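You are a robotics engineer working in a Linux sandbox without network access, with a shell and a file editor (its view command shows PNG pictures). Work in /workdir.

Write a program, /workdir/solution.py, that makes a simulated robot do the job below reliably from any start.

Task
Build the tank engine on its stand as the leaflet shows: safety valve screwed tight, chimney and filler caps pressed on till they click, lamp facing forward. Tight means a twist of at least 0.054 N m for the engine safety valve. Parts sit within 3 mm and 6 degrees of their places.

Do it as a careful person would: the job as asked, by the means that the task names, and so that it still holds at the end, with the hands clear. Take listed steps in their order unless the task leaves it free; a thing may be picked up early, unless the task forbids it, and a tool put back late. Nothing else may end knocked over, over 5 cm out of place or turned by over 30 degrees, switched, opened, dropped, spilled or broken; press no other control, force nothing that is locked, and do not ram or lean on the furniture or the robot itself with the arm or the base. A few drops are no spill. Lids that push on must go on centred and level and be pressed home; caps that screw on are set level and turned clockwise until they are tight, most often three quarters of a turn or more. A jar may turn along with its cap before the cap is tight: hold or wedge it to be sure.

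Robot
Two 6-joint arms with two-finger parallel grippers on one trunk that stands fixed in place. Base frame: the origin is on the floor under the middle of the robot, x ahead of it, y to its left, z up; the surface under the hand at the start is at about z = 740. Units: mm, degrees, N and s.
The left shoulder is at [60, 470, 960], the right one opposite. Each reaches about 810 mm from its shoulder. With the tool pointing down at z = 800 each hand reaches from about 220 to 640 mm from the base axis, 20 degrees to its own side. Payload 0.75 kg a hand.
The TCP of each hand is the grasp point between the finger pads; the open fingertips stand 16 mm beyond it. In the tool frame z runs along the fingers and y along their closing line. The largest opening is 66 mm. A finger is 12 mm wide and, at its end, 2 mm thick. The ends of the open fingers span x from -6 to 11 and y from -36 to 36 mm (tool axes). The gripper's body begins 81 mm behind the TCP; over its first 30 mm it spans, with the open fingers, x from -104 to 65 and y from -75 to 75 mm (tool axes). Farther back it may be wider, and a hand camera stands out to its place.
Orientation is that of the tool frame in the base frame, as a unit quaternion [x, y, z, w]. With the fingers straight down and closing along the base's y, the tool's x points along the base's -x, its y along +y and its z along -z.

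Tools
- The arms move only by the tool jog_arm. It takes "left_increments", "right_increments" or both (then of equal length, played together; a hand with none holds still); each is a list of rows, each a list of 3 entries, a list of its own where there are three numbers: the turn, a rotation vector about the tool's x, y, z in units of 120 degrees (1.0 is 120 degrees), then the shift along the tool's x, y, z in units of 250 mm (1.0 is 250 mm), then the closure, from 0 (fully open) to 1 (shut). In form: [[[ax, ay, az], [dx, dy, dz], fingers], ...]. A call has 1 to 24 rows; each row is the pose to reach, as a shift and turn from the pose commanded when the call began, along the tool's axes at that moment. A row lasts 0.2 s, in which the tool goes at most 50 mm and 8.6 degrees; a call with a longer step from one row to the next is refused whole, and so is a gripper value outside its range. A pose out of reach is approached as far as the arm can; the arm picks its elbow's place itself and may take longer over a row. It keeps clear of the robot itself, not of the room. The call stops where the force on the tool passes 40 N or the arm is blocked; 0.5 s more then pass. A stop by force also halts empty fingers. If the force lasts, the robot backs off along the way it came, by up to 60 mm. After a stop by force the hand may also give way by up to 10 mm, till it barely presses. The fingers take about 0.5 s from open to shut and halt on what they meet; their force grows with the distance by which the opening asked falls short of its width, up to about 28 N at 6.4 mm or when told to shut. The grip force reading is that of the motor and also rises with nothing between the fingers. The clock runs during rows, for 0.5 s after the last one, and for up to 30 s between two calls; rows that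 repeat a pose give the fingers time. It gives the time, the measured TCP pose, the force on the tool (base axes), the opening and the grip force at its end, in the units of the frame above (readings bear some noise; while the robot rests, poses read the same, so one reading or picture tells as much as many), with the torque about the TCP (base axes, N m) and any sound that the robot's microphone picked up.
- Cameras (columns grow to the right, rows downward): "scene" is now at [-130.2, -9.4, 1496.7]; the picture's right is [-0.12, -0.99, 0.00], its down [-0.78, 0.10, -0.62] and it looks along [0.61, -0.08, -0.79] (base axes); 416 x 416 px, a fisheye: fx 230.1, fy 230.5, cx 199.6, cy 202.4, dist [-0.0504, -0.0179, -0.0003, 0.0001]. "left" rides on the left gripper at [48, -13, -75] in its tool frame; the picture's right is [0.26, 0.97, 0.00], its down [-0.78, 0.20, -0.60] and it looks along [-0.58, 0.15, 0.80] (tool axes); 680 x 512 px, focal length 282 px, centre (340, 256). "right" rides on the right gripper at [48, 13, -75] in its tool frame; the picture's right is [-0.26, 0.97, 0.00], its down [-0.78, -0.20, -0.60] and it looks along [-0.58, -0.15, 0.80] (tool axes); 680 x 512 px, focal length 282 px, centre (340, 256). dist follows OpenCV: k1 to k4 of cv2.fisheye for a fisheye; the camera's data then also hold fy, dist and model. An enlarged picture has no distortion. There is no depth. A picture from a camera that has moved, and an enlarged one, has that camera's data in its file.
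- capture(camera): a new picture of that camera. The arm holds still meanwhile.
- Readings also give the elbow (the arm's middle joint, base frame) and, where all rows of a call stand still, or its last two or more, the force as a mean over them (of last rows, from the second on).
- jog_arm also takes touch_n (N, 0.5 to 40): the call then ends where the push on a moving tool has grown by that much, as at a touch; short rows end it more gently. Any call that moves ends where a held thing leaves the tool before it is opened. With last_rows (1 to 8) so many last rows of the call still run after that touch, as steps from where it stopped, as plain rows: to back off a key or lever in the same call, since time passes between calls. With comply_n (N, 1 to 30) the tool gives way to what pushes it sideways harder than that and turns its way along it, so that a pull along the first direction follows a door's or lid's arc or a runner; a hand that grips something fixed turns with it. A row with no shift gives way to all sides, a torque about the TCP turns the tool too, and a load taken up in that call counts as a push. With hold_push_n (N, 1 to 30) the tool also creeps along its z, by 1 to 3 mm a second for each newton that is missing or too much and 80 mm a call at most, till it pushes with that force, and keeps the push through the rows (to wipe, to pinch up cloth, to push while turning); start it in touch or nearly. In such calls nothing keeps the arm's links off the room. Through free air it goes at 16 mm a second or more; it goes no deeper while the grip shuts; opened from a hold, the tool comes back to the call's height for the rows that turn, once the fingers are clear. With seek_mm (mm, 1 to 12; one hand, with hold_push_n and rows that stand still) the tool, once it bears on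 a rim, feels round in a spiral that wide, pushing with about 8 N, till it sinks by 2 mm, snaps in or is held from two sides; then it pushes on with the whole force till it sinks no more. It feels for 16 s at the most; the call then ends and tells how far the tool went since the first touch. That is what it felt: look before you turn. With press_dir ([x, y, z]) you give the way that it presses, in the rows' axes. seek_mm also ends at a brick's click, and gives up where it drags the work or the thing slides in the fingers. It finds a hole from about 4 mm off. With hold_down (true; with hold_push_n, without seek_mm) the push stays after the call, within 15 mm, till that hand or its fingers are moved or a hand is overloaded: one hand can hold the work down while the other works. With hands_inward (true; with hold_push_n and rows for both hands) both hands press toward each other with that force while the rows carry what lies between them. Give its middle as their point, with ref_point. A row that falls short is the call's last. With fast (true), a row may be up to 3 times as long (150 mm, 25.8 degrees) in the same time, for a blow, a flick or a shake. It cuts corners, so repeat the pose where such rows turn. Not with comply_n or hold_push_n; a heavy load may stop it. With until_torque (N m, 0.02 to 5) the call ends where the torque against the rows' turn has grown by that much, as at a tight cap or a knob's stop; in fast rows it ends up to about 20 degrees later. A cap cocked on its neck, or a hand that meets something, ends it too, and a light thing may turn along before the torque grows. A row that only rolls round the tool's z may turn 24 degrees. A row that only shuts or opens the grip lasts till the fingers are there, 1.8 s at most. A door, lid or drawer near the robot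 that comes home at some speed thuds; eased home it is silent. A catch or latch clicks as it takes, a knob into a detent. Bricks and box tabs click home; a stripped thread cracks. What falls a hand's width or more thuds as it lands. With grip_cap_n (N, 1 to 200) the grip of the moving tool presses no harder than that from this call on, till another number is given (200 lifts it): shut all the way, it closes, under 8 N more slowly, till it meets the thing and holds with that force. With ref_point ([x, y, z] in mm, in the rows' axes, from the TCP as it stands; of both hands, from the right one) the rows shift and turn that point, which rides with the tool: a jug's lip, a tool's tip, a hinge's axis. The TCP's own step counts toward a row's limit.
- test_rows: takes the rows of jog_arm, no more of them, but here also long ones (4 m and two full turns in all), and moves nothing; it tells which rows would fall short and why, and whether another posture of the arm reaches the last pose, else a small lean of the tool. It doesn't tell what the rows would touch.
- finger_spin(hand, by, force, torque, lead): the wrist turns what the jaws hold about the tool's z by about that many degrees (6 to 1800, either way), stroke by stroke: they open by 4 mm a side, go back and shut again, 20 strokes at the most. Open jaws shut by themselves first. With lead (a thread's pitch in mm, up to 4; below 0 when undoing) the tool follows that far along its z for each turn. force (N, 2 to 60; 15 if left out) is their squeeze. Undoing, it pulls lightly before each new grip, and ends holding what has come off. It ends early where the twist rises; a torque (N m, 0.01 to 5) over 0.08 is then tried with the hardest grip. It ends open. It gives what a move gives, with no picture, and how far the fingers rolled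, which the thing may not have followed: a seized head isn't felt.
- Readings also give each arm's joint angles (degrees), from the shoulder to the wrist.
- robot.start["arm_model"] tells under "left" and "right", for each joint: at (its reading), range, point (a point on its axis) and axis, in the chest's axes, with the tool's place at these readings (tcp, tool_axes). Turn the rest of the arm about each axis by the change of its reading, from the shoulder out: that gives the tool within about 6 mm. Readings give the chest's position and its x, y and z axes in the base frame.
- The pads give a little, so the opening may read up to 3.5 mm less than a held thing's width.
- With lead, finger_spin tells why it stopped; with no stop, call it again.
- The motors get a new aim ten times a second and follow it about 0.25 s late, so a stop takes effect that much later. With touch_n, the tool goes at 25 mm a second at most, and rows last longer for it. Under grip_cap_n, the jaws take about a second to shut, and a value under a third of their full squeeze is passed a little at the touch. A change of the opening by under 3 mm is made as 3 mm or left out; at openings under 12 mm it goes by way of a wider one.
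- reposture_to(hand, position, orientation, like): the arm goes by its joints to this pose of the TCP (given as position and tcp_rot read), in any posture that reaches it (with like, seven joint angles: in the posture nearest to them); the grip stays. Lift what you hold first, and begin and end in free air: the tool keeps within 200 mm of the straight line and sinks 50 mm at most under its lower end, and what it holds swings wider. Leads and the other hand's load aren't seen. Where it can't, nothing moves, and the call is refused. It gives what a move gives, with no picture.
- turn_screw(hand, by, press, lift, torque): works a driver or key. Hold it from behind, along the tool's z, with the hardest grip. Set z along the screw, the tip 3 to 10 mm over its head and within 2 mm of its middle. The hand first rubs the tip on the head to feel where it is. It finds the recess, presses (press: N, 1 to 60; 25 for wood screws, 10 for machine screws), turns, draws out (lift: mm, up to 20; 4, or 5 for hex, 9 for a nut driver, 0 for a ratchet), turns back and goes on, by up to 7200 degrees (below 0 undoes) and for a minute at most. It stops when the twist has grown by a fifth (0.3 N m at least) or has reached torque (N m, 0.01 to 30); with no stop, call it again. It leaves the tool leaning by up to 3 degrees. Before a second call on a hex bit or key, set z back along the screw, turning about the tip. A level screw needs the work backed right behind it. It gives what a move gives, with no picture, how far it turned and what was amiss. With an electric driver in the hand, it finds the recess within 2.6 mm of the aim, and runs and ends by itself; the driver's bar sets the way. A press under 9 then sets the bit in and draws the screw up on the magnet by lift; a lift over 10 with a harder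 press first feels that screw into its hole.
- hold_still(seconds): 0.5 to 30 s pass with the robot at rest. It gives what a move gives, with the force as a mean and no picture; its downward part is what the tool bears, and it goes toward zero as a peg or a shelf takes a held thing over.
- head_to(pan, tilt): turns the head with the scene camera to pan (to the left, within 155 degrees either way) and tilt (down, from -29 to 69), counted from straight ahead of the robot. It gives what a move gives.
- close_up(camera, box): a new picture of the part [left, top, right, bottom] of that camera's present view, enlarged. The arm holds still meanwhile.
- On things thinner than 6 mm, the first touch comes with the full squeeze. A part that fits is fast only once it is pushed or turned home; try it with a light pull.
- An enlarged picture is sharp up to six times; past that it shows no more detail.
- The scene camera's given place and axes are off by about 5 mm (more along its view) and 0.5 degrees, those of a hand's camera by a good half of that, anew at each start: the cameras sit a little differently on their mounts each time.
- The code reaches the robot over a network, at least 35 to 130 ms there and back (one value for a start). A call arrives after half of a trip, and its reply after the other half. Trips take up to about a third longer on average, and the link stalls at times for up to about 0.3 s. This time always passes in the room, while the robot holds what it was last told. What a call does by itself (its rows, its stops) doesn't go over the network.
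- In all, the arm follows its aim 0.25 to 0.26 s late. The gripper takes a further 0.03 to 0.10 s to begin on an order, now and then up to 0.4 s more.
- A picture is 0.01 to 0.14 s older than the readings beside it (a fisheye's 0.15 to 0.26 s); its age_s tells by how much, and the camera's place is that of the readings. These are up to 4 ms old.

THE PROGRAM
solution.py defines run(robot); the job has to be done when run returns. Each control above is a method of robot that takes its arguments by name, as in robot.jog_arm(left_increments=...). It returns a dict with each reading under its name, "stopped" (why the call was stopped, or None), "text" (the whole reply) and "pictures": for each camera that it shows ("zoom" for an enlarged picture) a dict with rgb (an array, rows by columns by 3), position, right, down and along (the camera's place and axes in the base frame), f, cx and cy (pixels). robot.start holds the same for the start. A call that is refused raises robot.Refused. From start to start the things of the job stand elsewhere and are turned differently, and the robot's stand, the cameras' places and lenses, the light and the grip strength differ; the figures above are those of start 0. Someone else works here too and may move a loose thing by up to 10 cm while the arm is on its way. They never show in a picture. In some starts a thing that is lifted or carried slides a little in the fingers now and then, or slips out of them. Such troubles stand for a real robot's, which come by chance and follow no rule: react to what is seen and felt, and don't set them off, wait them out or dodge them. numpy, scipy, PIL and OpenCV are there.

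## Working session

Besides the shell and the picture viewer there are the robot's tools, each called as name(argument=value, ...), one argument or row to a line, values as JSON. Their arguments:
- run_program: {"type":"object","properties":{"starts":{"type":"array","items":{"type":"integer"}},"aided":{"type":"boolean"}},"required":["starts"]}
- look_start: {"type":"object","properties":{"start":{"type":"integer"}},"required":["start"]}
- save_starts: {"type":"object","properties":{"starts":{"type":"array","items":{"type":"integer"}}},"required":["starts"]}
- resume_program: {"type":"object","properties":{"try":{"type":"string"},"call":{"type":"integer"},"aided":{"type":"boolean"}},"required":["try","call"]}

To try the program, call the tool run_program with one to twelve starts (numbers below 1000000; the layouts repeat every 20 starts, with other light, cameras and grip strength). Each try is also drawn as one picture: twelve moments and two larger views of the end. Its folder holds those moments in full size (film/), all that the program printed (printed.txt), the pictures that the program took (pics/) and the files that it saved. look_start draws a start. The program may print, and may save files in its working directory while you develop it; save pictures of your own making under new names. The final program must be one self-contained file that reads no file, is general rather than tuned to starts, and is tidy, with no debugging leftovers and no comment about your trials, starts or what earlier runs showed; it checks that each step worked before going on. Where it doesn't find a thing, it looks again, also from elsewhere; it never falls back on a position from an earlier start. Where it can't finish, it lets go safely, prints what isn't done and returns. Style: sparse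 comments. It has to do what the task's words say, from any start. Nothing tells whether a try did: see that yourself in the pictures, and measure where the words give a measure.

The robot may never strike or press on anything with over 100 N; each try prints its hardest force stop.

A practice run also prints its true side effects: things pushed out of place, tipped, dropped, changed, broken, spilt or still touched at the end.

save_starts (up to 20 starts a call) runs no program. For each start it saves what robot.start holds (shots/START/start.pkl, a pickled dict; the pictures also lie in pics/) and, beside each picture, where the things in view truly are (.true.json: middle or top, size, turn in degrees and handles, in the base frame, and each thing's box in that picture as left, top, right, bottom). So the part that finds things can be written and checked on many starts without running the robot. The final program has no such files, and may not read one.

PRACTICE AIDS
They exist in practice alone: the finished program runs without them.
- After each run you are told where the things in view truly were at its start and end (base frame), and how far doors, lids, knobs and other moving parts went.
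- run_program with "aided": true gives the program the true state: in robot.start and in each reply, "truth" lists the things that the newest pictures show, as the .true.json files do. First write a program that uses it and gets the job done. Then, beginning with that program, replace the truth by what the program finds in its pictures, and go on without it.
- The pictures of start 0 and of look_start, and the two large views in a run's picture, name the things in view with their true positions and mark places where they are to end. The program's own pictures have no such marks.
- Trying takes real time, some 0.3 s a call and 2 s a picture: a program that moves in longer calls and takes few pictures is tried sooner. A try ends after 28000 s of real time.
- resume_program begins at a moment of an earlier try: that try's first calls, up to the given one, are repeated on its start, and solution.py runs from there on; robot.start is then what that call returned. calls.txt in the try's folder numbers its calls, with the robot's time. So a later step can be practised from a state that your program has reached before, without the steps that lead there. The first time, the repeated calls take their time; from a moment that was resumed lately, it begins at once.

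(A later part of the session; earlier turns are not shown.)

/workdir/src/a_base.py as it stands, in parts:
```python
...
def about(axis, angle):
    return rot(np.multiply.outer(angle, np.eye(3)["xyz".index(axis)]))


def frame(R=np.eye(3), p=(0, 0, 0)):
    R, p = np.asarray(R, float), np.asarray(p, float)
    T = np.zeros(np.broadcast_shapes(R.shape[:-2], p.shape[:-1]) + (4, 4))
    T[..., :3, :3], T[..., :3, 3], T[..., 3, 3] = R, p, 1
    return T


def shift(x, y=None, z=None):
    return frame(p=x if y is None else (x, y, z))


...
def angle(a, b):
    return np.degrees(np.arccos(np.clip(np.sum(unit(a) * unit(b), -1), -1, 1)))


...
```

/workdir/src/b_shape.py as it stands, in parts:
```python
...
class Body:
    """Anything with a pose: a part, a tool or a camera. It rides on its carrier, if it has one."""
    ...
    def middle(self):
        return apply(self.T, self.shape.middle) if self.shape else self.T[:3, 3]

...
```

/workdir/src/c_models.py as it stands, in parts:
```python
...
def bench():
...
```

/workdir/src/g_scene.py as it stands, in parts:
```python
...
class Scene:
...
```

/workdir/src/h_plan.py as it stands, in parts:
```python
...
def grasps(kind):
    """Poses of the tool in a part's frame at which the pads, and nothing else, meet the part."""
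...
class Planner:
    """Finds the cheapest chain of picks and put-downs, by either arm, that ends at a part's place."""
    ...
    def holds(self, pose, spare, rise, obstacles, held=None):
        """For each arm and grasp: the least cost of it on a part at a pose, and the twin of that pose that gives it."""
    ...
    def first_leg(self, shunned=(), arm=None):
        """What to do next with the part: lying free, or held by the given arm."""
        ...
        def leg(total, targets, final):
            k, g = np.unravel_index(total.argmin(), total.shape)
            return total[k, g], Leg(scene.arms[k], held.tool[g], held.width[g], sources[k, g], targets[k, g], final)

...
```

```bash
cd /workdir; cat dev/dv.py dev/reg.py dev/det.py; cat solution.py; ls dev/reg runs
```

```text
import sys,pickle,time,json,glob,os
os.environ['OMP_NUM_THREADS']=os.environ['OPENBLAS_NUM_THREADS']='1'
sys.path.insert(0,'/workdir/src')
from d_vision import *
np.set_printoptions(linewidth=200,suppress=True,precision=2)
NAMES={'wheelset':'wheelset','engine chassis':'chassis','side tank':'tank','smokebox':'smokebox','engine boiler':'boiler','gas tank':'gas tank','engine cab':'cab','coal bunker':'bunker','cab roof':'roof','steam dome':'steam dome','sand dome':'sand dome','head lamp':'lamp','footplate toolbox':'toolbox','engine safety valve':'valve','engine chimney':'chimney','filler cap':'cap'}
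def campose(pic): return frame(Rotation.from_matrix(np.array([pic[k] for k in('right','down','along')]).T).as_matrix(),pic['position'])
def mkview(pic,cam,screens=()): return View(pic['rgb'],pic['f'],(pic['cx'],pic['cy']),cam,screens)
def hand_bodies(h,width=66,T=np.eye(4)):
    tool=Body('palm',SHAPES['palm'],T); cam=Camera(camera_mount(h),tool)
    F=[Body('finger',SHAPES['finger'],shift(0,width/2,0),tool),Body('finger',SHAPES['other finger'],shift(0,-width/2,0),tool)]
    return tool,cam,F
def draw(view,bodies,others=(),scale=1,crop=None,match=True,count=900,gamma=.75,size=None):
    im=view.levels[0]; o=np.zeros(2)
    if crop is not None:
        uv=view.project(apply(crop.T,crop.shape.corners)); c=(uv.min(0)+uv.max(0))/2; r=(uv.max(0)-uv.min(0)).max()*.6+4
        o=c-r; scale=size/(2*r)
        im=cv2.warpAffine(im,np.array([[scale,0,-(o[0]-.5)*scale-.5],[0,scale,-(o[1]-.5)*scale-.5]]),(size,size),flags=cv2.INTER_CUBIC)
    elif scale!=1: im=cv2.resize(im,None,fx=scale,fy=scale,interpolation=cv2.INTER_CUBIC)
    im=(255*(im/255.)**gamma).astype(np.uint8).copy()
    for l in outlines([view],bodies,others,1,count):
        b=l.match(np.zeros(len(l.points)),.8)[1]
        for (u,v),w in zip((view.project(l.points)-o)*scale-.5,b):
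            if abs(u)<5000 and abs(v)<5000: cv2.circle(im,(int(u*8),int(v*8)),8,(0,255,255) if w>.5 else (255,0,255),-1,cv2.LINE_AA,3)
    return im
def save(im,f='/workdir/v/a.png'): cv2.imwrite(f,im[:,:,::-1])
def grid(ims,cols,labels=None):
    h=max(i.shape[0] for i in ims); w=max(i.shape[1] for i in ims); ims=[np.pad(i,((0,h-i.shape[0]),(0,w-i.shape[1]),(0,0))) for i in ims]
    for i,t in zip(ims,labels or []): cv2.putText(i,str(t),(3,14),0,.5,(255,255,0),1,cv2.LINE_AA)
    while len(ims)%cols: ims.append(ims[0]*0)
    return np.vstack([np.hstack(ims[i:i+cols]) for i in range(0,len(ims),cols)])
def truths(L):
    T={}
    for l in L:
        t=l.get('truth') or []
        for x in (t['things'] if isinstance(t,dict) else t):
            if x['name'] in NAMES: T.setdefault((NAMES[x['name']],*np.round(np.array(x['centre'][:2])/8).tolist()),x)
    return list(T.values())
def truth_body(x,az=0):
    k=NAMES[x['name']]; s=SHAPES[k]; R=about('z',x['yaw']+180)
    if k!='wheelset' and x['tilt']>1: R=rot(x['tilt']*np.array([np.cos(np.radians(az)),np.sin(np.radians(az)),0]))@R
    return Body(k,s,frame(R,np.array(x['centre'])-R@s.middle))
def support(views,seen,others=(),count=200):
    L=outlines(views,seen,others,1.2,count)
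    return sum((l.match(np.zeros(len(l.points)),1.5)[1]*l.spacing).sum() for l in L)/max(1e-9,sum(l.spacing.sum() for l in L))
def watchdog(seconds):
    import faulthandler; faulthandler.dump_traceback_later(seconds,exit=True,file=open('watchdog.txt','w'))
LOG=[]
def experiment(seconds):
    def wrap(f):
        def run(robot):
            import traceback; watchdog(seconds)
            try: f(robot)
            except Exception: print(traceback.format_exc()[-900:])
            finally: pickle.dump(LOG,open('log.pkl','wb'))
        return run
    return wrap
"""registers survey runs against their truth: bench, bodies, cameras -> dev/reg/N.pkl"""
import sys; sys.path.insert(0,'/workdir/dev')
from dv import *
def loadreg(s):
    R=pickle.load(open(f'/workdir/dev/reg/{s}.pkl','rb')); L=pickle.load(open(R['log'],'rb'))
    B=[Body(k,SHAPES[k],T) for k,T in R['B']]; cam=Camera(R['C'])
    V=[mkview(l['pic'],cam) for l in L if l['tag']=='tile']; H=[]
    for i,T in R['tools'].items():
        tool,c,F=hand_bodies(L[i]['h'],66,T); H.append((L[i],tool,[mkview(L[j]['pic'],c,F) for j in (i,i+1)]))
    return B,V,H,L
if __name__=='__main__':
  os.makedirs('dev/reg',exist_ok=True); rng=np.random.default_rng(0)
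  for s in map(int,sys.argv[1:]):
    log=sorted(glob.glob(f'/workdir/runs/01[012]_start{s}/log.pkl'))[-1]; L=pickle.load(open(log,'rb')); T=truths(L)
    cam=Camera(campose(L[1]['pic'])); C0=cam.T
    V=[mkview(l['pic'],cam) for l in L if l['tag']=='tile']
    B=[truth_body(x) for x in T if x['tilt']<4 or (x['name']=='wheelset' and abs(x['centre'][2]-770)<1.5)]
    fit(V,B,{cam:leeway(5,.5)},reaches=(16,8,4,2),count=100)
    bench=max((Body('bench',SHAPES['bench'],frame(about('z',90),[x,y,749])) for x in (430,480,530) for y in range(-180,121,50)),key=lambda b:support(V[2:4]+V[8:10],[b]))
    fit(V,[bench]+B,{cam:leeway(5,.5)},reaches=(3,2,1),homes={cam:C0})
    for b in B: fit(V,[b],{b:leeway([1,1,.2],[.2,.2,2])},B+[bench],reaches=(2,1))
    for x in T:
        if any(norm(b.middle-x['centre'])<6 for b in B): continue
        best=[]
        for az in range(0,360,20):
            b=truth_body(x,az)
            if b.kind=='wheelset': b.T=turned(b.T,rot(b.T[:3,0]*(az-170)/8),b.middle)
            W=[v for v in V if v.holds(v.project(b.middle),20)]
            fit(W,[b],{b:leeway(2,15)},B+[bench],reaches=(5,3,1.5),count=100); best.append((support(W,[b],B+[bench]),az,b))
        B.append(max(best,key=lambda t:t[0])[2])
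    tools={}
    for i,l in enumerate(L):
        if l['tag']!='base': continue
        tool,c,F=hand_bodies(l['h']); tool.T=campose(l['pic'])@inv(c.local); T0=tool.T
        v=mkview(l['pic'],c,F); S=[bench]+[b for b in B if b.shape.radius>25]; best=(0,T0)
        for k in range(12):
            tool.T=T0
            if k: nudge(tool,np.r_[0,0,0,rng.normal(0,2.5,3)])
            fit([v],S,{tool:leeway(8,3)},reaches=(35,16,7,3),count=100,homes={tool:T0})
            q=support([v],S)
            if q>best[0]: best=(q,tool.T)
            if q>.68: break
        tool.T=best[1]; fit([v,mkview(L[i+1]['pic'],c,F)],[bench]+B,{tool:leeway(8,3)},reaches=(2,1),homes={tool:T0})
        if best[0]>.6: tools[i]=tool.T
    print(s,bench.T[:2,3],offset(cam,C0),len(B),len(tools),'%.2f'%support(V,[bench]),flush=True)
    pickle.dump(dict(log=log,B=[(b.kind,b.T) for b in [bench]+B],C=cam.T,tools=tools),open(f'dev/reg/{s}.pkl','wb'))
import sys; sys.path.insert(0,'/workdir/dev')
from reg import *
from e_search import *
def survey(s):
    log=sorted(glob.glob(f'/workdir/runs/01[012]_start{s}/log.pkl'))[-1]; L=pickle.load(open(log,'rb')); T=truths(L); t0=time.process_time()
    cam=Camera(campose(L[0]['pic'])); tiles=[mkview(l['pic'],cam) for l in L if l['tag']=='tile']
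    v=mosaic(tiles,cam,1200,np.array([-.95,-.36]),np.array([.85,.38]))
    r=L[0]['r']; v.screens=[Body('shroud',SHAPES['shroud'],frame(Rotation.from_quat(r[h+'_tcp_rot']).as_matrix(),r[h+'_position'])) for h in HANDS]
    bench=find_bench(v,749); table=Body('table',SHAPES['table'],bench.T); grounds=[bench,table]
    c=Canvas(v,grounds,2); leaf=find_leaflet(c,bench); c.add(leaf); others=grounds+[leaf]; t1=time.process_time()
    def allowed(p):
        b=apply(inv(bench.T),p); return (abs(b[:,0])<630)&(b[:,1]<250)&(b[:,1]>-400)
    out=[]
    for k,n in KIT.items():
        for _ in range(n):
            F=search(c,k,others,grounds,allowed); e,b=F[0] if F else (Evidence(0,0,0),None)
            if b is not None and e.match>.6 and e.total>0: others.append(b); c.add(b)
            out.append((k,e,b))
    return v,bench,others,out,T,(t1-t0,time.process_time()-t1)
if __name__=='__main__':
  ims=[]
  for s in map(int,sys.argv[1:]):
    v,bench,others,out,T,dt=survey(s); msg=''; x0=np.array([round(bench.T[0,3]/10)*10,0,0]); ms=[]
    W=frame(about('z',90),[round((bench.T[0,3]-30)/50)*50+30,round((bench.T[1,3]-20)/50)*50+20,749])@inv(bench.T)
    for k,e,b in out:
        X=[x for x in T if NAMES[x['name']]==k]; tag='%s(%.0f %.2f %.2f)'%(k,*e)
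        if b not in others: msg+=' MISS:'+tag; continue
        ms.append(e.match)
        if not X: msg+=' ?'+tag; continue
        x=min(X,key=lambda x:norm(apply(W,b.middle)-x['centre'])); err=norm(apply(W,b.middle)-x['centre']); tilt=angle(b.T[:3,2],UP)
        dy=(heading(W@b.T)-x['yaw'])%360-180; dy=0 if k in ROUND or x['tilt']>30 else (dy+90)%180-90 if k in TWO_WAY+('wheelset',) else dy
        if k=='wheelset': dy=0
        if err>4 or (k!='wheelset' and abs(tilt-x['tilt'])>10) or abs(dy)>10: msg+=' BAD:%s d%.0f t%.0f/%.0f y%.0f'%(tag,err,tilt,x['tilt'],dy)
    print(s,'t %.1f %.1f'%dt,'min %.2f'%min(ms),msg,flush=True)
    ims.append(draw(v,others[:1]+others[2:],count=500)[:,250:1950])
  if len(ims)<3: save(np.vstack(ims))
import sys; sys.path.insert(0,'/workdir/dev')
from dv import *
from f_arm import *
@experiment(240)
def run(robot):
    h='right'; a=Arm(robot,h); T=frame(about('x',15)@about('y',-15)@DOWN,[520,-230,930]); q=joints_for(h,T); a.reposture(q)
    for name,f in (('roll',lambda k:T@frame(about('z',.1*k))),('y',lambda k:shift(0,.3*k,0)@T),('pitch',lambda k:T@frame(about('y',.1*k))),('down',lambda k:shift(0,0,-.5*k)@T)):
        log=[]; LOG.append(log); a.jog(np.array([f(-30),f(-60),f(-30),f(-10)]))
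        for k in range(20):
            a.jog(np.array([f(k)])); log.append((f(k),a.q))
dev/reg:
0.pkl
1.pkl
10.pkl
11.pkl
12.pkl
13.pkl
14.pkl
15.pkl
16.pkl
17.pkl
18.pkl
19.pkl
2.pkl
3.pkl
4.pkl
5.pkl
6.pkl
7.pkl
8.pkl
9.pkl

runs:
002_start0
003_start0
004_start0
005_start0
006_start0
007_start0
008_start0
009_start0
010_start1
010_start2
010_start3
010_start4
011_start0
011_start10
011_start11
011_start12
011_start13
011_start14
011_start4
011_start5
011_start6
011_start7
011_start8
011_start9
012_start15
012_start16
012_start17
012_start18
012_start19
013_start0
013_start1
013_start2
014_start0
014_start1
015_start0
015_start1
016_start0
017_start0
017_start1
018_start0
018_start1
019_start0
020_start1
021_start1
```

View /workdir/start0/pics/000_scene.png

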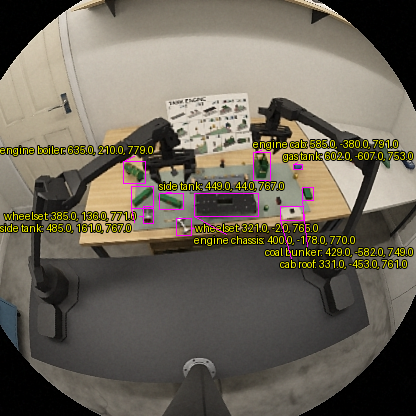

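```bash
cd /workdir; ls v; python3 -c "
import json
t=json.load(open('shots/0/pics/000_scene.true.json'))
print(json.dumps(t)[:3500])
"; tail -c 1500 runs/020_start1/printed.txt; ls runs/020_start1
```

```text
a.png
all.png
b.png
big.png
bigs.png
l1.png
l2.png
l3.png
leaf.png
leaf.py
{"time_s": 0.0, "things": [{"name": "wheelset", "centre": [385.0, 136.0, 771.0], "size": [42.0, 57.0, 42.0], "yaw": -90.0, "tilt": 3, "foot_top_z": [749.0, 793.0], "box": [143, 206, 153, 223]}, {"name": "wheelset", "centre": [321.0, -2.0, 765.0], "size": [42.0, 57.0, 42.0], "yaw": -65.0, "tilt": 13, "foot_top_z": [738.0, 792.0], "box": [176, 218, 191, 235]}, {"name": "engine chassis", "centre": [400.0, -178.0, 770.0], "size": [260.0, 92.0, 42.0], "yaw": -94.0, "tilt": 0, "foot_top_z": [749.0, 791.0], "box": [194, 193, 258, 216]}, {"name": "side tank", "centre": [449.0, 44.0, 767.0], "size": [105.0, 21.0, 36.0], "yaw": 57.0, "tilt": 0, "foot_top_z": [749.0, 785.0], "box": [159, 193, 183, 209]}, {"name": "side tank", "centre": [485.0, 161.0, 767.0], "size": [105.0, 21.0, 36.0], "yaw": 134.0, "tilt": 0, "foot_top_z": [749.0, 785.0], "box": [131, 186, 153, 208]}, {"name": "smokebox", "centre": [623.0, -64.0, 784.0], "size": [41.0, 48.0, 71.0], "yaw": 78.0, "tilt": 0, "foot_top_z": [749.0, 820.0]}, {"name": "engine boiler", "centre": [635.0, 210.0, 779.0], "size": [114.0, 42.0, 67.0], "yaw": 43.0, "tilt": 6, "foot_top_z": [740.0, 818.0], "box": [123, 161, 145, 183]}, {"name": "gas tank", "centre": [602.0, -607.0, 753.0], "size": [26.0, 26.0, 49.0], "yaw": 178.0, "tilt": 90, "foot_top_z": [735.0, 771.0], "box": [293, 164, 302, 169]}, {"name": "engine cab", "centre": [585.0, -380.0, 791.0], "size": [45.0, 88.0, 84.0], "yaw": -94.0, "tilt": 0, "foot_top_z": [749.0, 833.0], "box": [253, 152, 270, 180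]}, {"name": "coal bunker", "centre": [429.0, -582.0, 749.0], "size": [19.0, 60.0, 36.0], "yaw": 82.0, "tilt": 90, "foot_top_z": [740.0, 759.0], "box": [302, 187, 313, 200]}, {"name": "cab roof", "centre": [331.0, -453.0, 761.0], "size": [53.0, 96.0, 25.0], "yaw": 179.0, "tilt": 0, "foot_top_z": [749.0, 774.0], "box": [280, 206, 303, 220]}, {"name": "steam dome", "centre": [532.0, -557.0, 762.0], "size": [25.0, 25.0, 27.0], "yaw": -95.0, "tilt": 0, "foot_top_z": [749.0, 776.0]}, {"name": "sand dome", "centre": [368.0, -346.0, 760.0], "size": [21.0, 21.0, 23.0], "yaw": -92.0, "tilt": 0, "foot_top_z": [749.0, 772.0]}, {"name": "head lamp", "centre": [613.0, -113.0, 761.0], "size": [14.0, 14.0, 25.0], "yaw": 154.0, "tilt": 0, "foot_top_z": [749.0, 774.0]}, {"name": "footplate toolbox", "centre": [398.0, -414.0, 758.0], "size": [31.0, 16.0, 18.0], "yaw": -180.0, "tilt": 0, "foot_top_z": [749.0, 767.0]}, {"name": "engine safety valve", "centre": [665.0, 92.0, 748.0], "size": [17.0, 16.0, 31.0], "yaw": -167.0, "tilt": 90, "foot_top_z": [740.0, 756.0]}]}
1 -0.6 -0.3 -0.1  0.3  0.5 -0.4  0.6 -3.1  0.3 -0.3  1.   1.2 -1.7  0.3 -0.  -0. ] [[-2.3, 0.3, 2.8, -0.1, -0.0, -0.3], [-2.5, 0.1, 2.8, -0.2, 0.1, -0.4], [-2.6, 0.3, 3.2, -0.0, 0.1, -0.4]]
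look tool [ 0.04  1.54 -0.02 -0.34 -0.15 -0.07] part [ 0.3  0.7  0.6 -0.8  0.3 -0.6] 0.77
look tool [ 0.    0.1  -0.04 -0.03  0.02  0.03] part [-0.   0.1  0.1 -0.3  0.6  0. ] 0.76
axle 2 settle 0.76 8.2s dz 0.8 [6.2, 19.6, 6.2, 19.6]
axle 6 settle 0.29 7.6s dz -0.3 [6.7, 3.1, 6.7, 3.7]
axle 10 settle 0.26 4.5s dz 0.1 [6.4, 19.0, 6.4, 20.5]
axle 14 settle 0.28 6.0s dz 0.4 [4.6, 5.3, 4.3, 23.1]
axle 17 settle 0.40 1.4s dz 0.0 [3.8, 5.6, 3.4, 23.0]
look tool [ 0.09  0.03 -0.02 -0.08  0.   -0.06] part [ 0.8 -3.  -1.2  0.1 -0.6  1.9] 0.52
look tool [ 0.    0.15 -0.15  0.    0.11 -0.01] part [-0.4  0.1 -0.1  1.4 -0.3  0.4] 0.76
look tool [ 0.16  0.28  0.02 -0.02  0.04  0.01] part [ 0.   0.   0.1 -0.6  0.1 -0.3] 0.79
wheels -8 settle 0.37 1.7s dz -0.7 [59.5, 4.4, 58.9, 22.7]
wheels 2 settle 1.24 7.6s dz -0.2 [60.5, 5.9, 59.8, 22.6]
wheels 12 settle 0.34 3.1s dz -0.1 [61.0, 6.1, 60.3, 21.8]
look tool [0.15 0.17 0.21 0.02 0.04 0.01] part [-0.8  1.3  0.4  0.5 -0.8 -1.2] 0.80
cam down q [-24.81  47.06  97.17  50.69  81.53  29.64]
20:-1.1 16:-1.9 12:-1.2 8:-1.3 4:0.4 0:4.5
back down q [ -24.77   48.02   97.52   51.04   79.9  -151.32]
20:-1.3 16:-1.4 12:-1.2 8:-1.2 4:-1.3 0:-1.4 -4:-0.9 -8:1.5 -12:5.3
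side q [-25.    48.25  97.37  51.17  80.37 118.49]
20:-1.4 16:-1.0 12:-1.9 8:-0.8 4:-1.9 0:1.2 -4:4.9
calls.txt
film
film.png
log.pkl
looks.png
over.png
pics
printed.txt
solution.py
watchdog.txt
```

View /workdir/v/leaf.png

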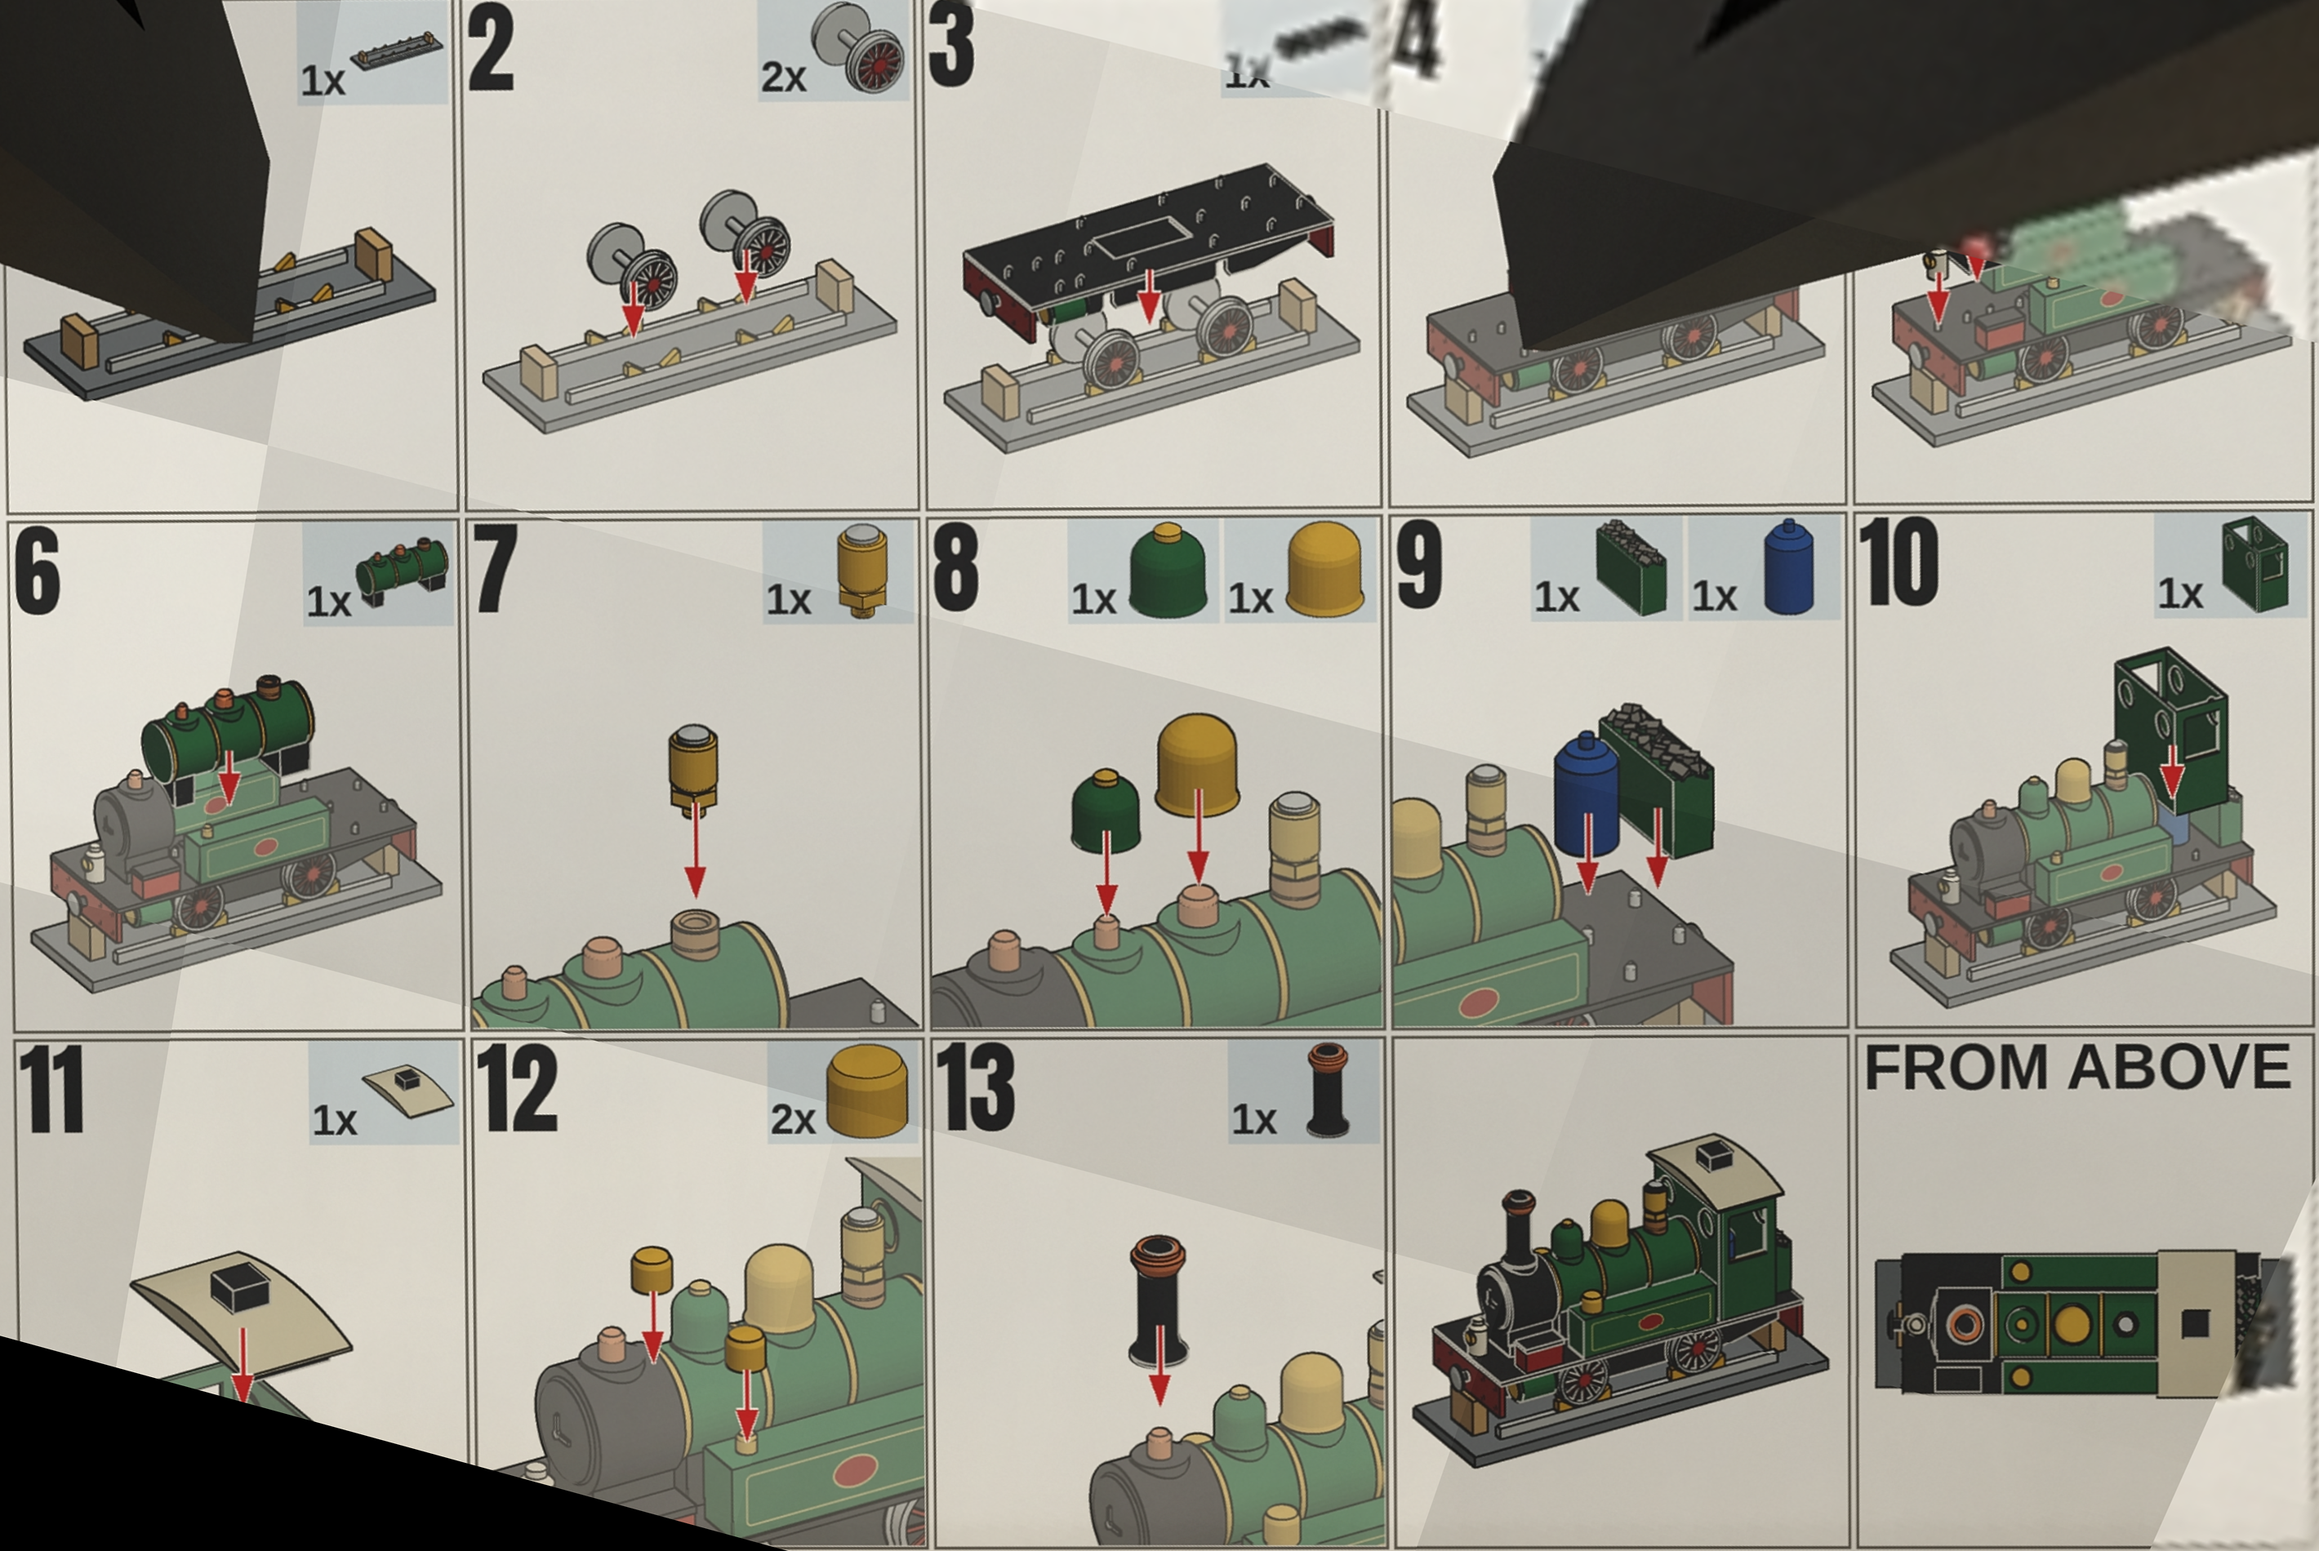

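```bash
cd /workdir; cat > dev/plan.py <<'E'
import sys; sys.path.insert(0,'/workdir/dev')
from reg import *
from h_plan import *
SE=[("wheelset","bench",(45,0,35)),("wheelset","bench",(-45,0,35)),("chassis","bench",(0,0,61)),("toolbox","chassis",(83,36,0)),("tank","chassis",(.5,-34.5,0)),("tank","chassis",(.5,34.5,0)),
("lamp","chassis",(111,0,0)),("smokebox","chassis",(79,0,0)),("boiler","chassis",(3,0,0)),("valve","boiler",(-33,0,65.5)),("sand dome","boiler",(37,0,58)),("steam dome","boiler",(3,0,58)),
("bunker","chassis",(-110.5,0,0)),("gas tank","chassis",(-77.5,0,0)),("cab","chassis",(-77.5,0,0)),("roof","cab",(0,0,77.8)),("cap","chassis",(40.5,-34.5,29)),("cap","chassis",(40.5,34.5,29)),("chimney","smokebox",(0,0,61))]
class Fake: pass
def mkscene(s):
    r=Fake(); r.start=pickle.load(open(f'/workdir/shots/{s}/start.pkl','rb')); S=Scene(r)
    R=pickle.load(open(f'/workdir/dev/reg/{s}.pkl','rb')); B=[Body(k,SHAPES[k],T) for k,T in R['B']]
    S.bench=B[0]; S.table=Body('table',SHAPES['table'],S.bench.T); S.floors=[S.table]+[Body(k,SHAPES[k],S.bench.T) for k in('board','fixtures')]
    S.leaflet=Body('leaflet',SHAPES['leaflet'],S.bench.T@frame(about('z',-90),[0,-210,-9])); S.loose=B[1:]
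    return S
if __name__=='__main__':
  t0=time.process_time(); print({k:len(grasps(k).tool) for k in KIT},time.process_time()-t0)
  for s in map(int,sys.argv[1:]):
    S=mkscene(s); msg=''; t0=time.process_time()
    for k,par,p in SE:
        goal=next(b for b in [S.bench]+S.built if b.kind==par).T@shift(*p)
        P=[b for b in S.loose if b.kind==k]
        if not P: S.built.append(Body(k,SHAPES[k],goal)); msg+=' -'+k; continue
        part=P[0]; msg+=' '+k[:5]+':'
        for n in range(6):
            try: c,leg=Planner(S,part,goal,30).first_leg()
            except Setback as e: msg+='FAIL'; break
            part.T=leg.target; msg+='%s%.0f/%.0f'%(leg.arm.hand[0].upper(),c,angle((leg.target@leg.grasp)[:3,2],-UP))
            if leg.final: break
        part.T=goal; S.loose.remove(part); S.built.append(part)
    print(s,S.bench.T[:2,3].round(),'%.0fs'%(time.process_time()-t0),msg,flush=True)
E
timeout 550 python3 dev/plan.py 0 1 2 3
```

```text
{'chassis': 250, 'cab': 706, 'boiler': 3863, 'tank': 1408, 'roof': 664, 'smokebox': 1748, 'bunker': 384, 'gas tank': 144, 'wheelset': 2, 'chimney': 312, 'steam dome': 48, 'toolbox': 288, 'sand dome': 48, 'valve': 96, 'lamp': 1006, 'cap': 96} 4.289776169
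0 [ 530. -180.] 8s  wheel:R2/0 wheel:R0/0 chass:R0/0 toolb:R1/0 tank:R5/23R0/8 tank:L5/22R0/0 lamp:FAIL smoke:R10/30R0/15 boile:L14/32R8/45 valve:FAIL sand :R1/8 steam:R1/0 bunke:R5/45 gas t:R8/6R3/38 cab:R1/0 roof:R0/0 cap:R6/8 cap:R3/15 chimn:FAIL
1 [530. -80.] 5s  wheel:FAIL wheel:FAIL chass:R0/8 toolb:R3/23 tank:L5/0R1/30 tank:R3/38 lamp:R6/0L1/23 smoke:L8/30L2/25 boile:L7/52 valve:FAIL sand :R3/23 steam:R1/15 bunke:R0/0 gas t:R0/8 cab:R6/45 roof:R0/8 cap:FAIL cap:FAIL chimn:R6/60
2 [530.  20.] 3s  wheel:L1/22 wheel:L7/38R1/30 chass:L0/15 toolb:R6/0L1/0 tank:L7/0L3/45 tank:L1/15 lamp:FAIL smoke:L1/15 boile:L3/30 valve:FAIL sand :R4/38 steam:R2/37 bunke:R0/15 gas t:R9/23R3/38 cab:R1/23 roof:R2/23 cap:FAIL -cap chimn:FAIL
3 [530. -30.] 3s  wheel:L1/38 wheel:R1/15 chass:FAIL toolb:R5/38 tank:L7/45 tank:L2/30 lamp:FAIL smoke:L6/25L1/23 boile:L5/45 valve:FAIL sand :R11/8L4/30 steam:R2/30 bunke:R0/0 gas t:R2/23 cab:R1/15 roof:R1/15 cap:FAIL cap:L8/37 chimn:FAIL
```

```bash
cd /workdir; cat > dev/plan2.py <<'E'
from plan import *
for s in map(int,sys.argv[1:]):
    S=mkscene(s); msg=''
    for k,par,p in SE:
        goal=next(b for b in [S.bench]+S.built if b.kind==par).T@shift(*p)
        P=[b for b in S.loose if b.kind==k]
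        if not P: S.built.append(Body(k,SHAPES[k],goal)); continue
        part=P[0]; pl=Planner(S,part,goal,30)
        a=pl.holds(part.T,PICK_SPARE,20,pl.obstacles)[0]; b=pl.holds(goal,DROP_SPARE,30,pl.obstacles)[0]
        if not np.isfinite(a).any() or not np.isfinite(b).any(): msg+=' | %s src %s goal %s @%s t%.0f'%(k,np.isfinite(a).sum(1),np.isfinite(b).sum(1),part.middle.round(),angle(part.T[:3,2],UP))
        part.T=goal; S.loose.remove(part); S.built.append(part)
    print(s,S.bench.T[:2,3].round(),msg,flush=True)
E
cd dev; timeout 550 python3 plan2.py $(seq 0 19)
```

```text
0 [ 530. -180.]  | lamp src [0 0] goal [27 55] @[ 614. -114.  761.] t0 | valve src [0 0] goal [ 0 34] @[666.  91. 747.] t89 | chimney src [0 0] goal [26 90] @[ 654. -213.  755.] t102
1 [530. -80.]  | valve src [0 0] goal [ 8 32] @[654. 125. 748.] t91 | cap src [0 8] goal [0 0] @[ 606. -297.  755.] t0 | cap src [0 0] goal [10 15] @[ 609. -142.  755.] t0
2 [530.  20.]  | lamp src [0 0] goal [185   0] @[ 651. -142.  752.] t0 | valve src [0 0] goal [20 22] @[653. 316. 749.] t90 | cap src [9 0] goal [0 0] @[630. 166. 755.] t0 | chimney src [0 0] goal [88 26] @[ 671. -275.  749.] t86
3 [530. -30.]  | lamp src [0 0] goal [116   1] @[625.  52. 761.] t0 | cap src [ 0 10] goal [0 0] @[ 679. -338.  746.] t0 | chimney src [0 0] goal [74 48] @[ 697. -140.  749.] t87
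4 [ 480. -130.]  | lamp src [0 0] goal [93 63] @[ 554. -528.  745.] t88 | smokebox src [0 0] goal [140 288] @[623.  24. 767.] t77 | chimney src [0 0] goal [59 94] @[ 618. -120.  750.] t88
5 [480.  70.]  | boiler src [0 0] goal [214  65] @[636. 451. 760.] t80
6 [480.  20.]  | valve src [0 0] goal [24 28] @[615. -15. 747.] t88 | gas tank src [0 0] goal [ 0 25] @[553. -65. 773.] t0 | cap src [0 1] goal [0 0] @[ 601. -138.  746.] t0 | cap src [0 0] goal [18 12] @[605. -72. 746.] t0
7 [530.  20.]  | smokebox src [0 0] goal [322   0] @[686. 129. 761.] t89 | cap src [0 8] goal [0 0] @[ 684. -281.  746.] t0
8 [480. -30.]  | valve src [0 0] goal [20 32] @[559.  60. 767.] t0 | cap src [1 0] goal [0 0] @[625.  69. 746.] t0
9 [530. -80.]  | lamp src [0 0] goal [85  9] @[632.  31. 761.] t0 | boiler src [0 0] goal [  7 173] @[750. 218. 773.] t0 | cap src [ 0 11] goal [0 0] @[ 653. -454.  746.] t0 | cap src [0 0] goal [10 15] @[653. -74. 746.] t0 | chimney src [0 0] goal [59 59] @[ 677. -135.  750.] t87
10 [480. -30.]  | valve src [0 0] goal [20 32] @[599. 181. 745.] t101 | cap src [0 0] goal [0 0] @[ 546. -113.  755.] t0 | chimney src [0 0] goal [92 59] @[584. -52. 759.] t81
11 [530.  20.]  | valve src [0 0] goal [20 22] @[665. 179. 747.] t90
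12 [530.  20.]  | lamp src [0 0] goal [183   0] @[655. 179. 752.] t0 | valve src [0 0] goal [20 22] @[609. 146. 756.] t90 | cap src [0 1] goal [0 0] @[ 657. -163.  746.] t0
13 [480.  70.]  | lamp src [0 0] goal [272   0] @[545. 123. 761.] t0 | cap src [0 0] goal [3 0] @[615. -10. 746.] t0 | chimney src [0 0] goal [102  24] @[614.  58. 749.] t91
14 [ 530. -180.]  | lamp src [0 0] goal [27 55] @[661. -94. 747.] t89 | smokebox src [0 0] goal [ 10 274] @[669. -39. 775.] t0 | cap src [0 0] goal [ 4 18] @[ 654. -261.  746.] t82 | chimney src [0 0] goal [26 90] @[ 660. -159.  750.] t86
15 [480. -30.]  | lamp src [0 0] goal [188  11] @[585.  17. 761.] t0 | cap src [ 0 14] goal [0 0] @[ 510. -323.  755.] t0
16 [530. -80.]  | cab src [0 0] goal [  0 322] @[ 688. -143.  780.] t63 | cap src [6 0] goal [0 0] @[666. 146. 746.] t0
17 [530. -80.]  | smokebox src [0 0] goal [148 112] @[720. 189. 775.] t0 | valve src [0 0] goal [ 8 32] @[669.  84. 747.] t87 | cap src [0 0] goal [0 0] @[ 650. -196.  746.] t0
18 [ 480. -130.]  | lamp src [0 0] goal [90 63] @[ 601. -329.  752.] t0 | valve src [0 0] goal [ 6 34] @[ 617. -248.  745.] t85 | cap src [0 0] goal [10 18] @[627. -74. 746.] t0
19 [480.  70.]  | valve src [0 0] goal [30 20] @[609.  84. 749.] t85
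```

```bash
cd /workdir; ls runs/020_start1/pics | sed -n '1,6p;60,80p'; head -c 900 runs/020_start1/calls.txt; echo; tail -5 runs/020_start1/calls.txt | cut -c1-300; cat runs/020_start1/pics/$(ls runs/020_start1/pics | grep zoom.json | head -1); du -sh runs; df -h /workdir | tail -1; cat runs/020_start1/solution.py | head -60
```

```text
000_left.json
000_left.png
000_right.json
000_right.png
000_scene.json
000_scene.png
1 2.1 s reposture_to
2 3.5 s reposture_to
3 4.6 s head_to
4 4.7 s capture
5 4.7 s close_up
6 4.8 s close_up
7 4.8 s close_up
8 4.9 s close_up
9 5.0 s close_up
10 5.0 s close_up
11 5.1 s close_up
12 5.1 s close_up
13 5.2 s close_up
14 5.2 s close_up
15 16.4 s jog_arm
16 16.5 s capture
17 18.8 s jog_arm
18 18.9 s capture
19 21.3 s jog_arm
20 21.4 s capture
21 24.4 s jog_arm
22 26.6 s jog_arm
23 26.6 s capture
24 29.1 s jog_arm
25 29.2 s capture
26 31.7 s jog_arm
27 31.7 s capture
28 34.8 s jog_arm
29 37.3 s jog_arm
30 37.4 s capture
31 38.6 s jog_arm
32 38.7 s capture
33 40.6 s jog_arm
34 42.1 s jog_arm
35 43.7 s jog_arm
36 45.2 s jog_arm
37 46.8 s jog_arm
38 48.5 s jog_arm
39 49.5 s jog_arm
40 50.6 s jog_arm
41 52.0 s jog_arm
42 53.6 s jog_arm
43 55.1 s jog_arm
44 56.7 s jog_arm
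45 58.2 s jog_arm
46 60.0 s jog_arm
47 61.0 s jog_arm
48 62.1 s jog_arm
49 63.5 s jog_arm
50 65.0 s jog_arm
51 
117 164.6 s jog_arm
118 165.8 s jog_arm
119 166.9 s jog_arm
120 168.1 s jog_arm
121 169.5 s jog_arm
{"position": [-127.8, -0.1, 1499.3], "right": [-0.0006, -1.0, 0.0], "down": [-0.7672, 0.0005, -0.6414], "along": [0.6414, -0.0004, -0.7672], "f": 889.9, "cx": 752.4, "cy": 338.6, "age_s": 0.185}1.6G	runs
/dev/vda        252G  3.1G   79G   4% /
import sys; sys.path.insert(0,'/workdir/dev')
from dv import *
from g_scene import *
@experiment(600)
def run(robot):
    S=Scene(robot); v=S.find_fixtures(); S.find_parts(v,2); print('missing',S.missing(),'cpu %.1f'%time.process_time(),v.size)
    save(draw(v,[S.bench]+S.loose,count=300),'over.png')
    for a in S.arms:
        S.calibrate(a); print(a.hand,'t',a.reply['time_s'],'cpu %.1f'%time.process_time(),a.errors[:18].round(1),np.array(a.camera_fits).round(1).tolist())
    a=S.arms[0]; w=min((p for p in S.loose if p.kind=='wheelset'),key=lambda p:p.middle[0]); ims=[]
    def look(part):
        before=a.tool.T; v=S.look(a); d=offset(a.tool,before); T=part.T
        fit([v],[part],{part:leeway(2,3)},S.things(part)); print('look tool',d.round(2),'part',offset(part,T).round(1),'%.2f'%evidence([v],part,S.things(part)).match)
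        ims.append(draw(v,[S.bench,part]+a.fingers,S.things(S.bench,part))); save(grid(ims,3),'looks.png')
    pts=np.array([[0,0,17.]])
    for name,y,open_,depths in (('axle',np.cross(UP,w.T[:3,1]),20,(2,6,10,14,17)),('wheels',w.T[:3,1],66,(-8,2,12))):
        y=unit(y*[1,1,0]); Rs=[np.c_[np.cross(s*y,-UP),s*y,-UP] for s in (1,-1)]; R=min(Rs,key=lambda R:abs(a.joints(frame(R,w.middle))[5]))
        at=lambda d: frame(R,w.middle-UP*d)@shift(-2.8,0,-17)
        a.opening=open_; S.travel(a,at(-60)); look(w); a.move(at(-28)); look(w)
        for d in depths:
            t=a.reply['time_s']; e=a.settle(at(d),-UP,pts,.5); t=a.reply['time_s']-t; dz=(a.tool.T-at(d))[2,3]
            out=[]
            for f in (5,200):
                a.grip(0,grip_cap_n=f); out+=[a.width,a.reply['left_grip_force']]
            print(name,d,'settle %.2f %.1fs dz %.1f'%(e,t,dz),out); a.grip(open_)
        look(w); a.move(at(-60))
    a.grip(0)
    p=np.array([430,470,S.bench.T[2,3]-9])
    for name,R in (('cam down',about('y',-58)@about('z',180)@DOWN),('back down',about('y',-58)@DOWN),('side',about('y',-58)@about('z',90)@DOWN)):
        R=about('z',-100 if 0 else 100)@R; T=frame(R,p+[0,0,100]); low=hand_points(T[None],0)[0][:,2].min()-p[2]; print(name,'q',a.joints(shift(0,0,-low)@T))
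        S.travel(a,shift(0,0,25-low)@T); out=[]
        for h in range(20,-22,-4):
            G=shift(0,0,h-low)@T; a.move(G,pace=5); out.append('%d:%.1f'%(h,(a.tool.T-G)[2,3]))
            if (a.tool.T-G)[2,3]>4: break
        print(' '.join(out)); a.move(shift(0,0,40-low)@T)
```

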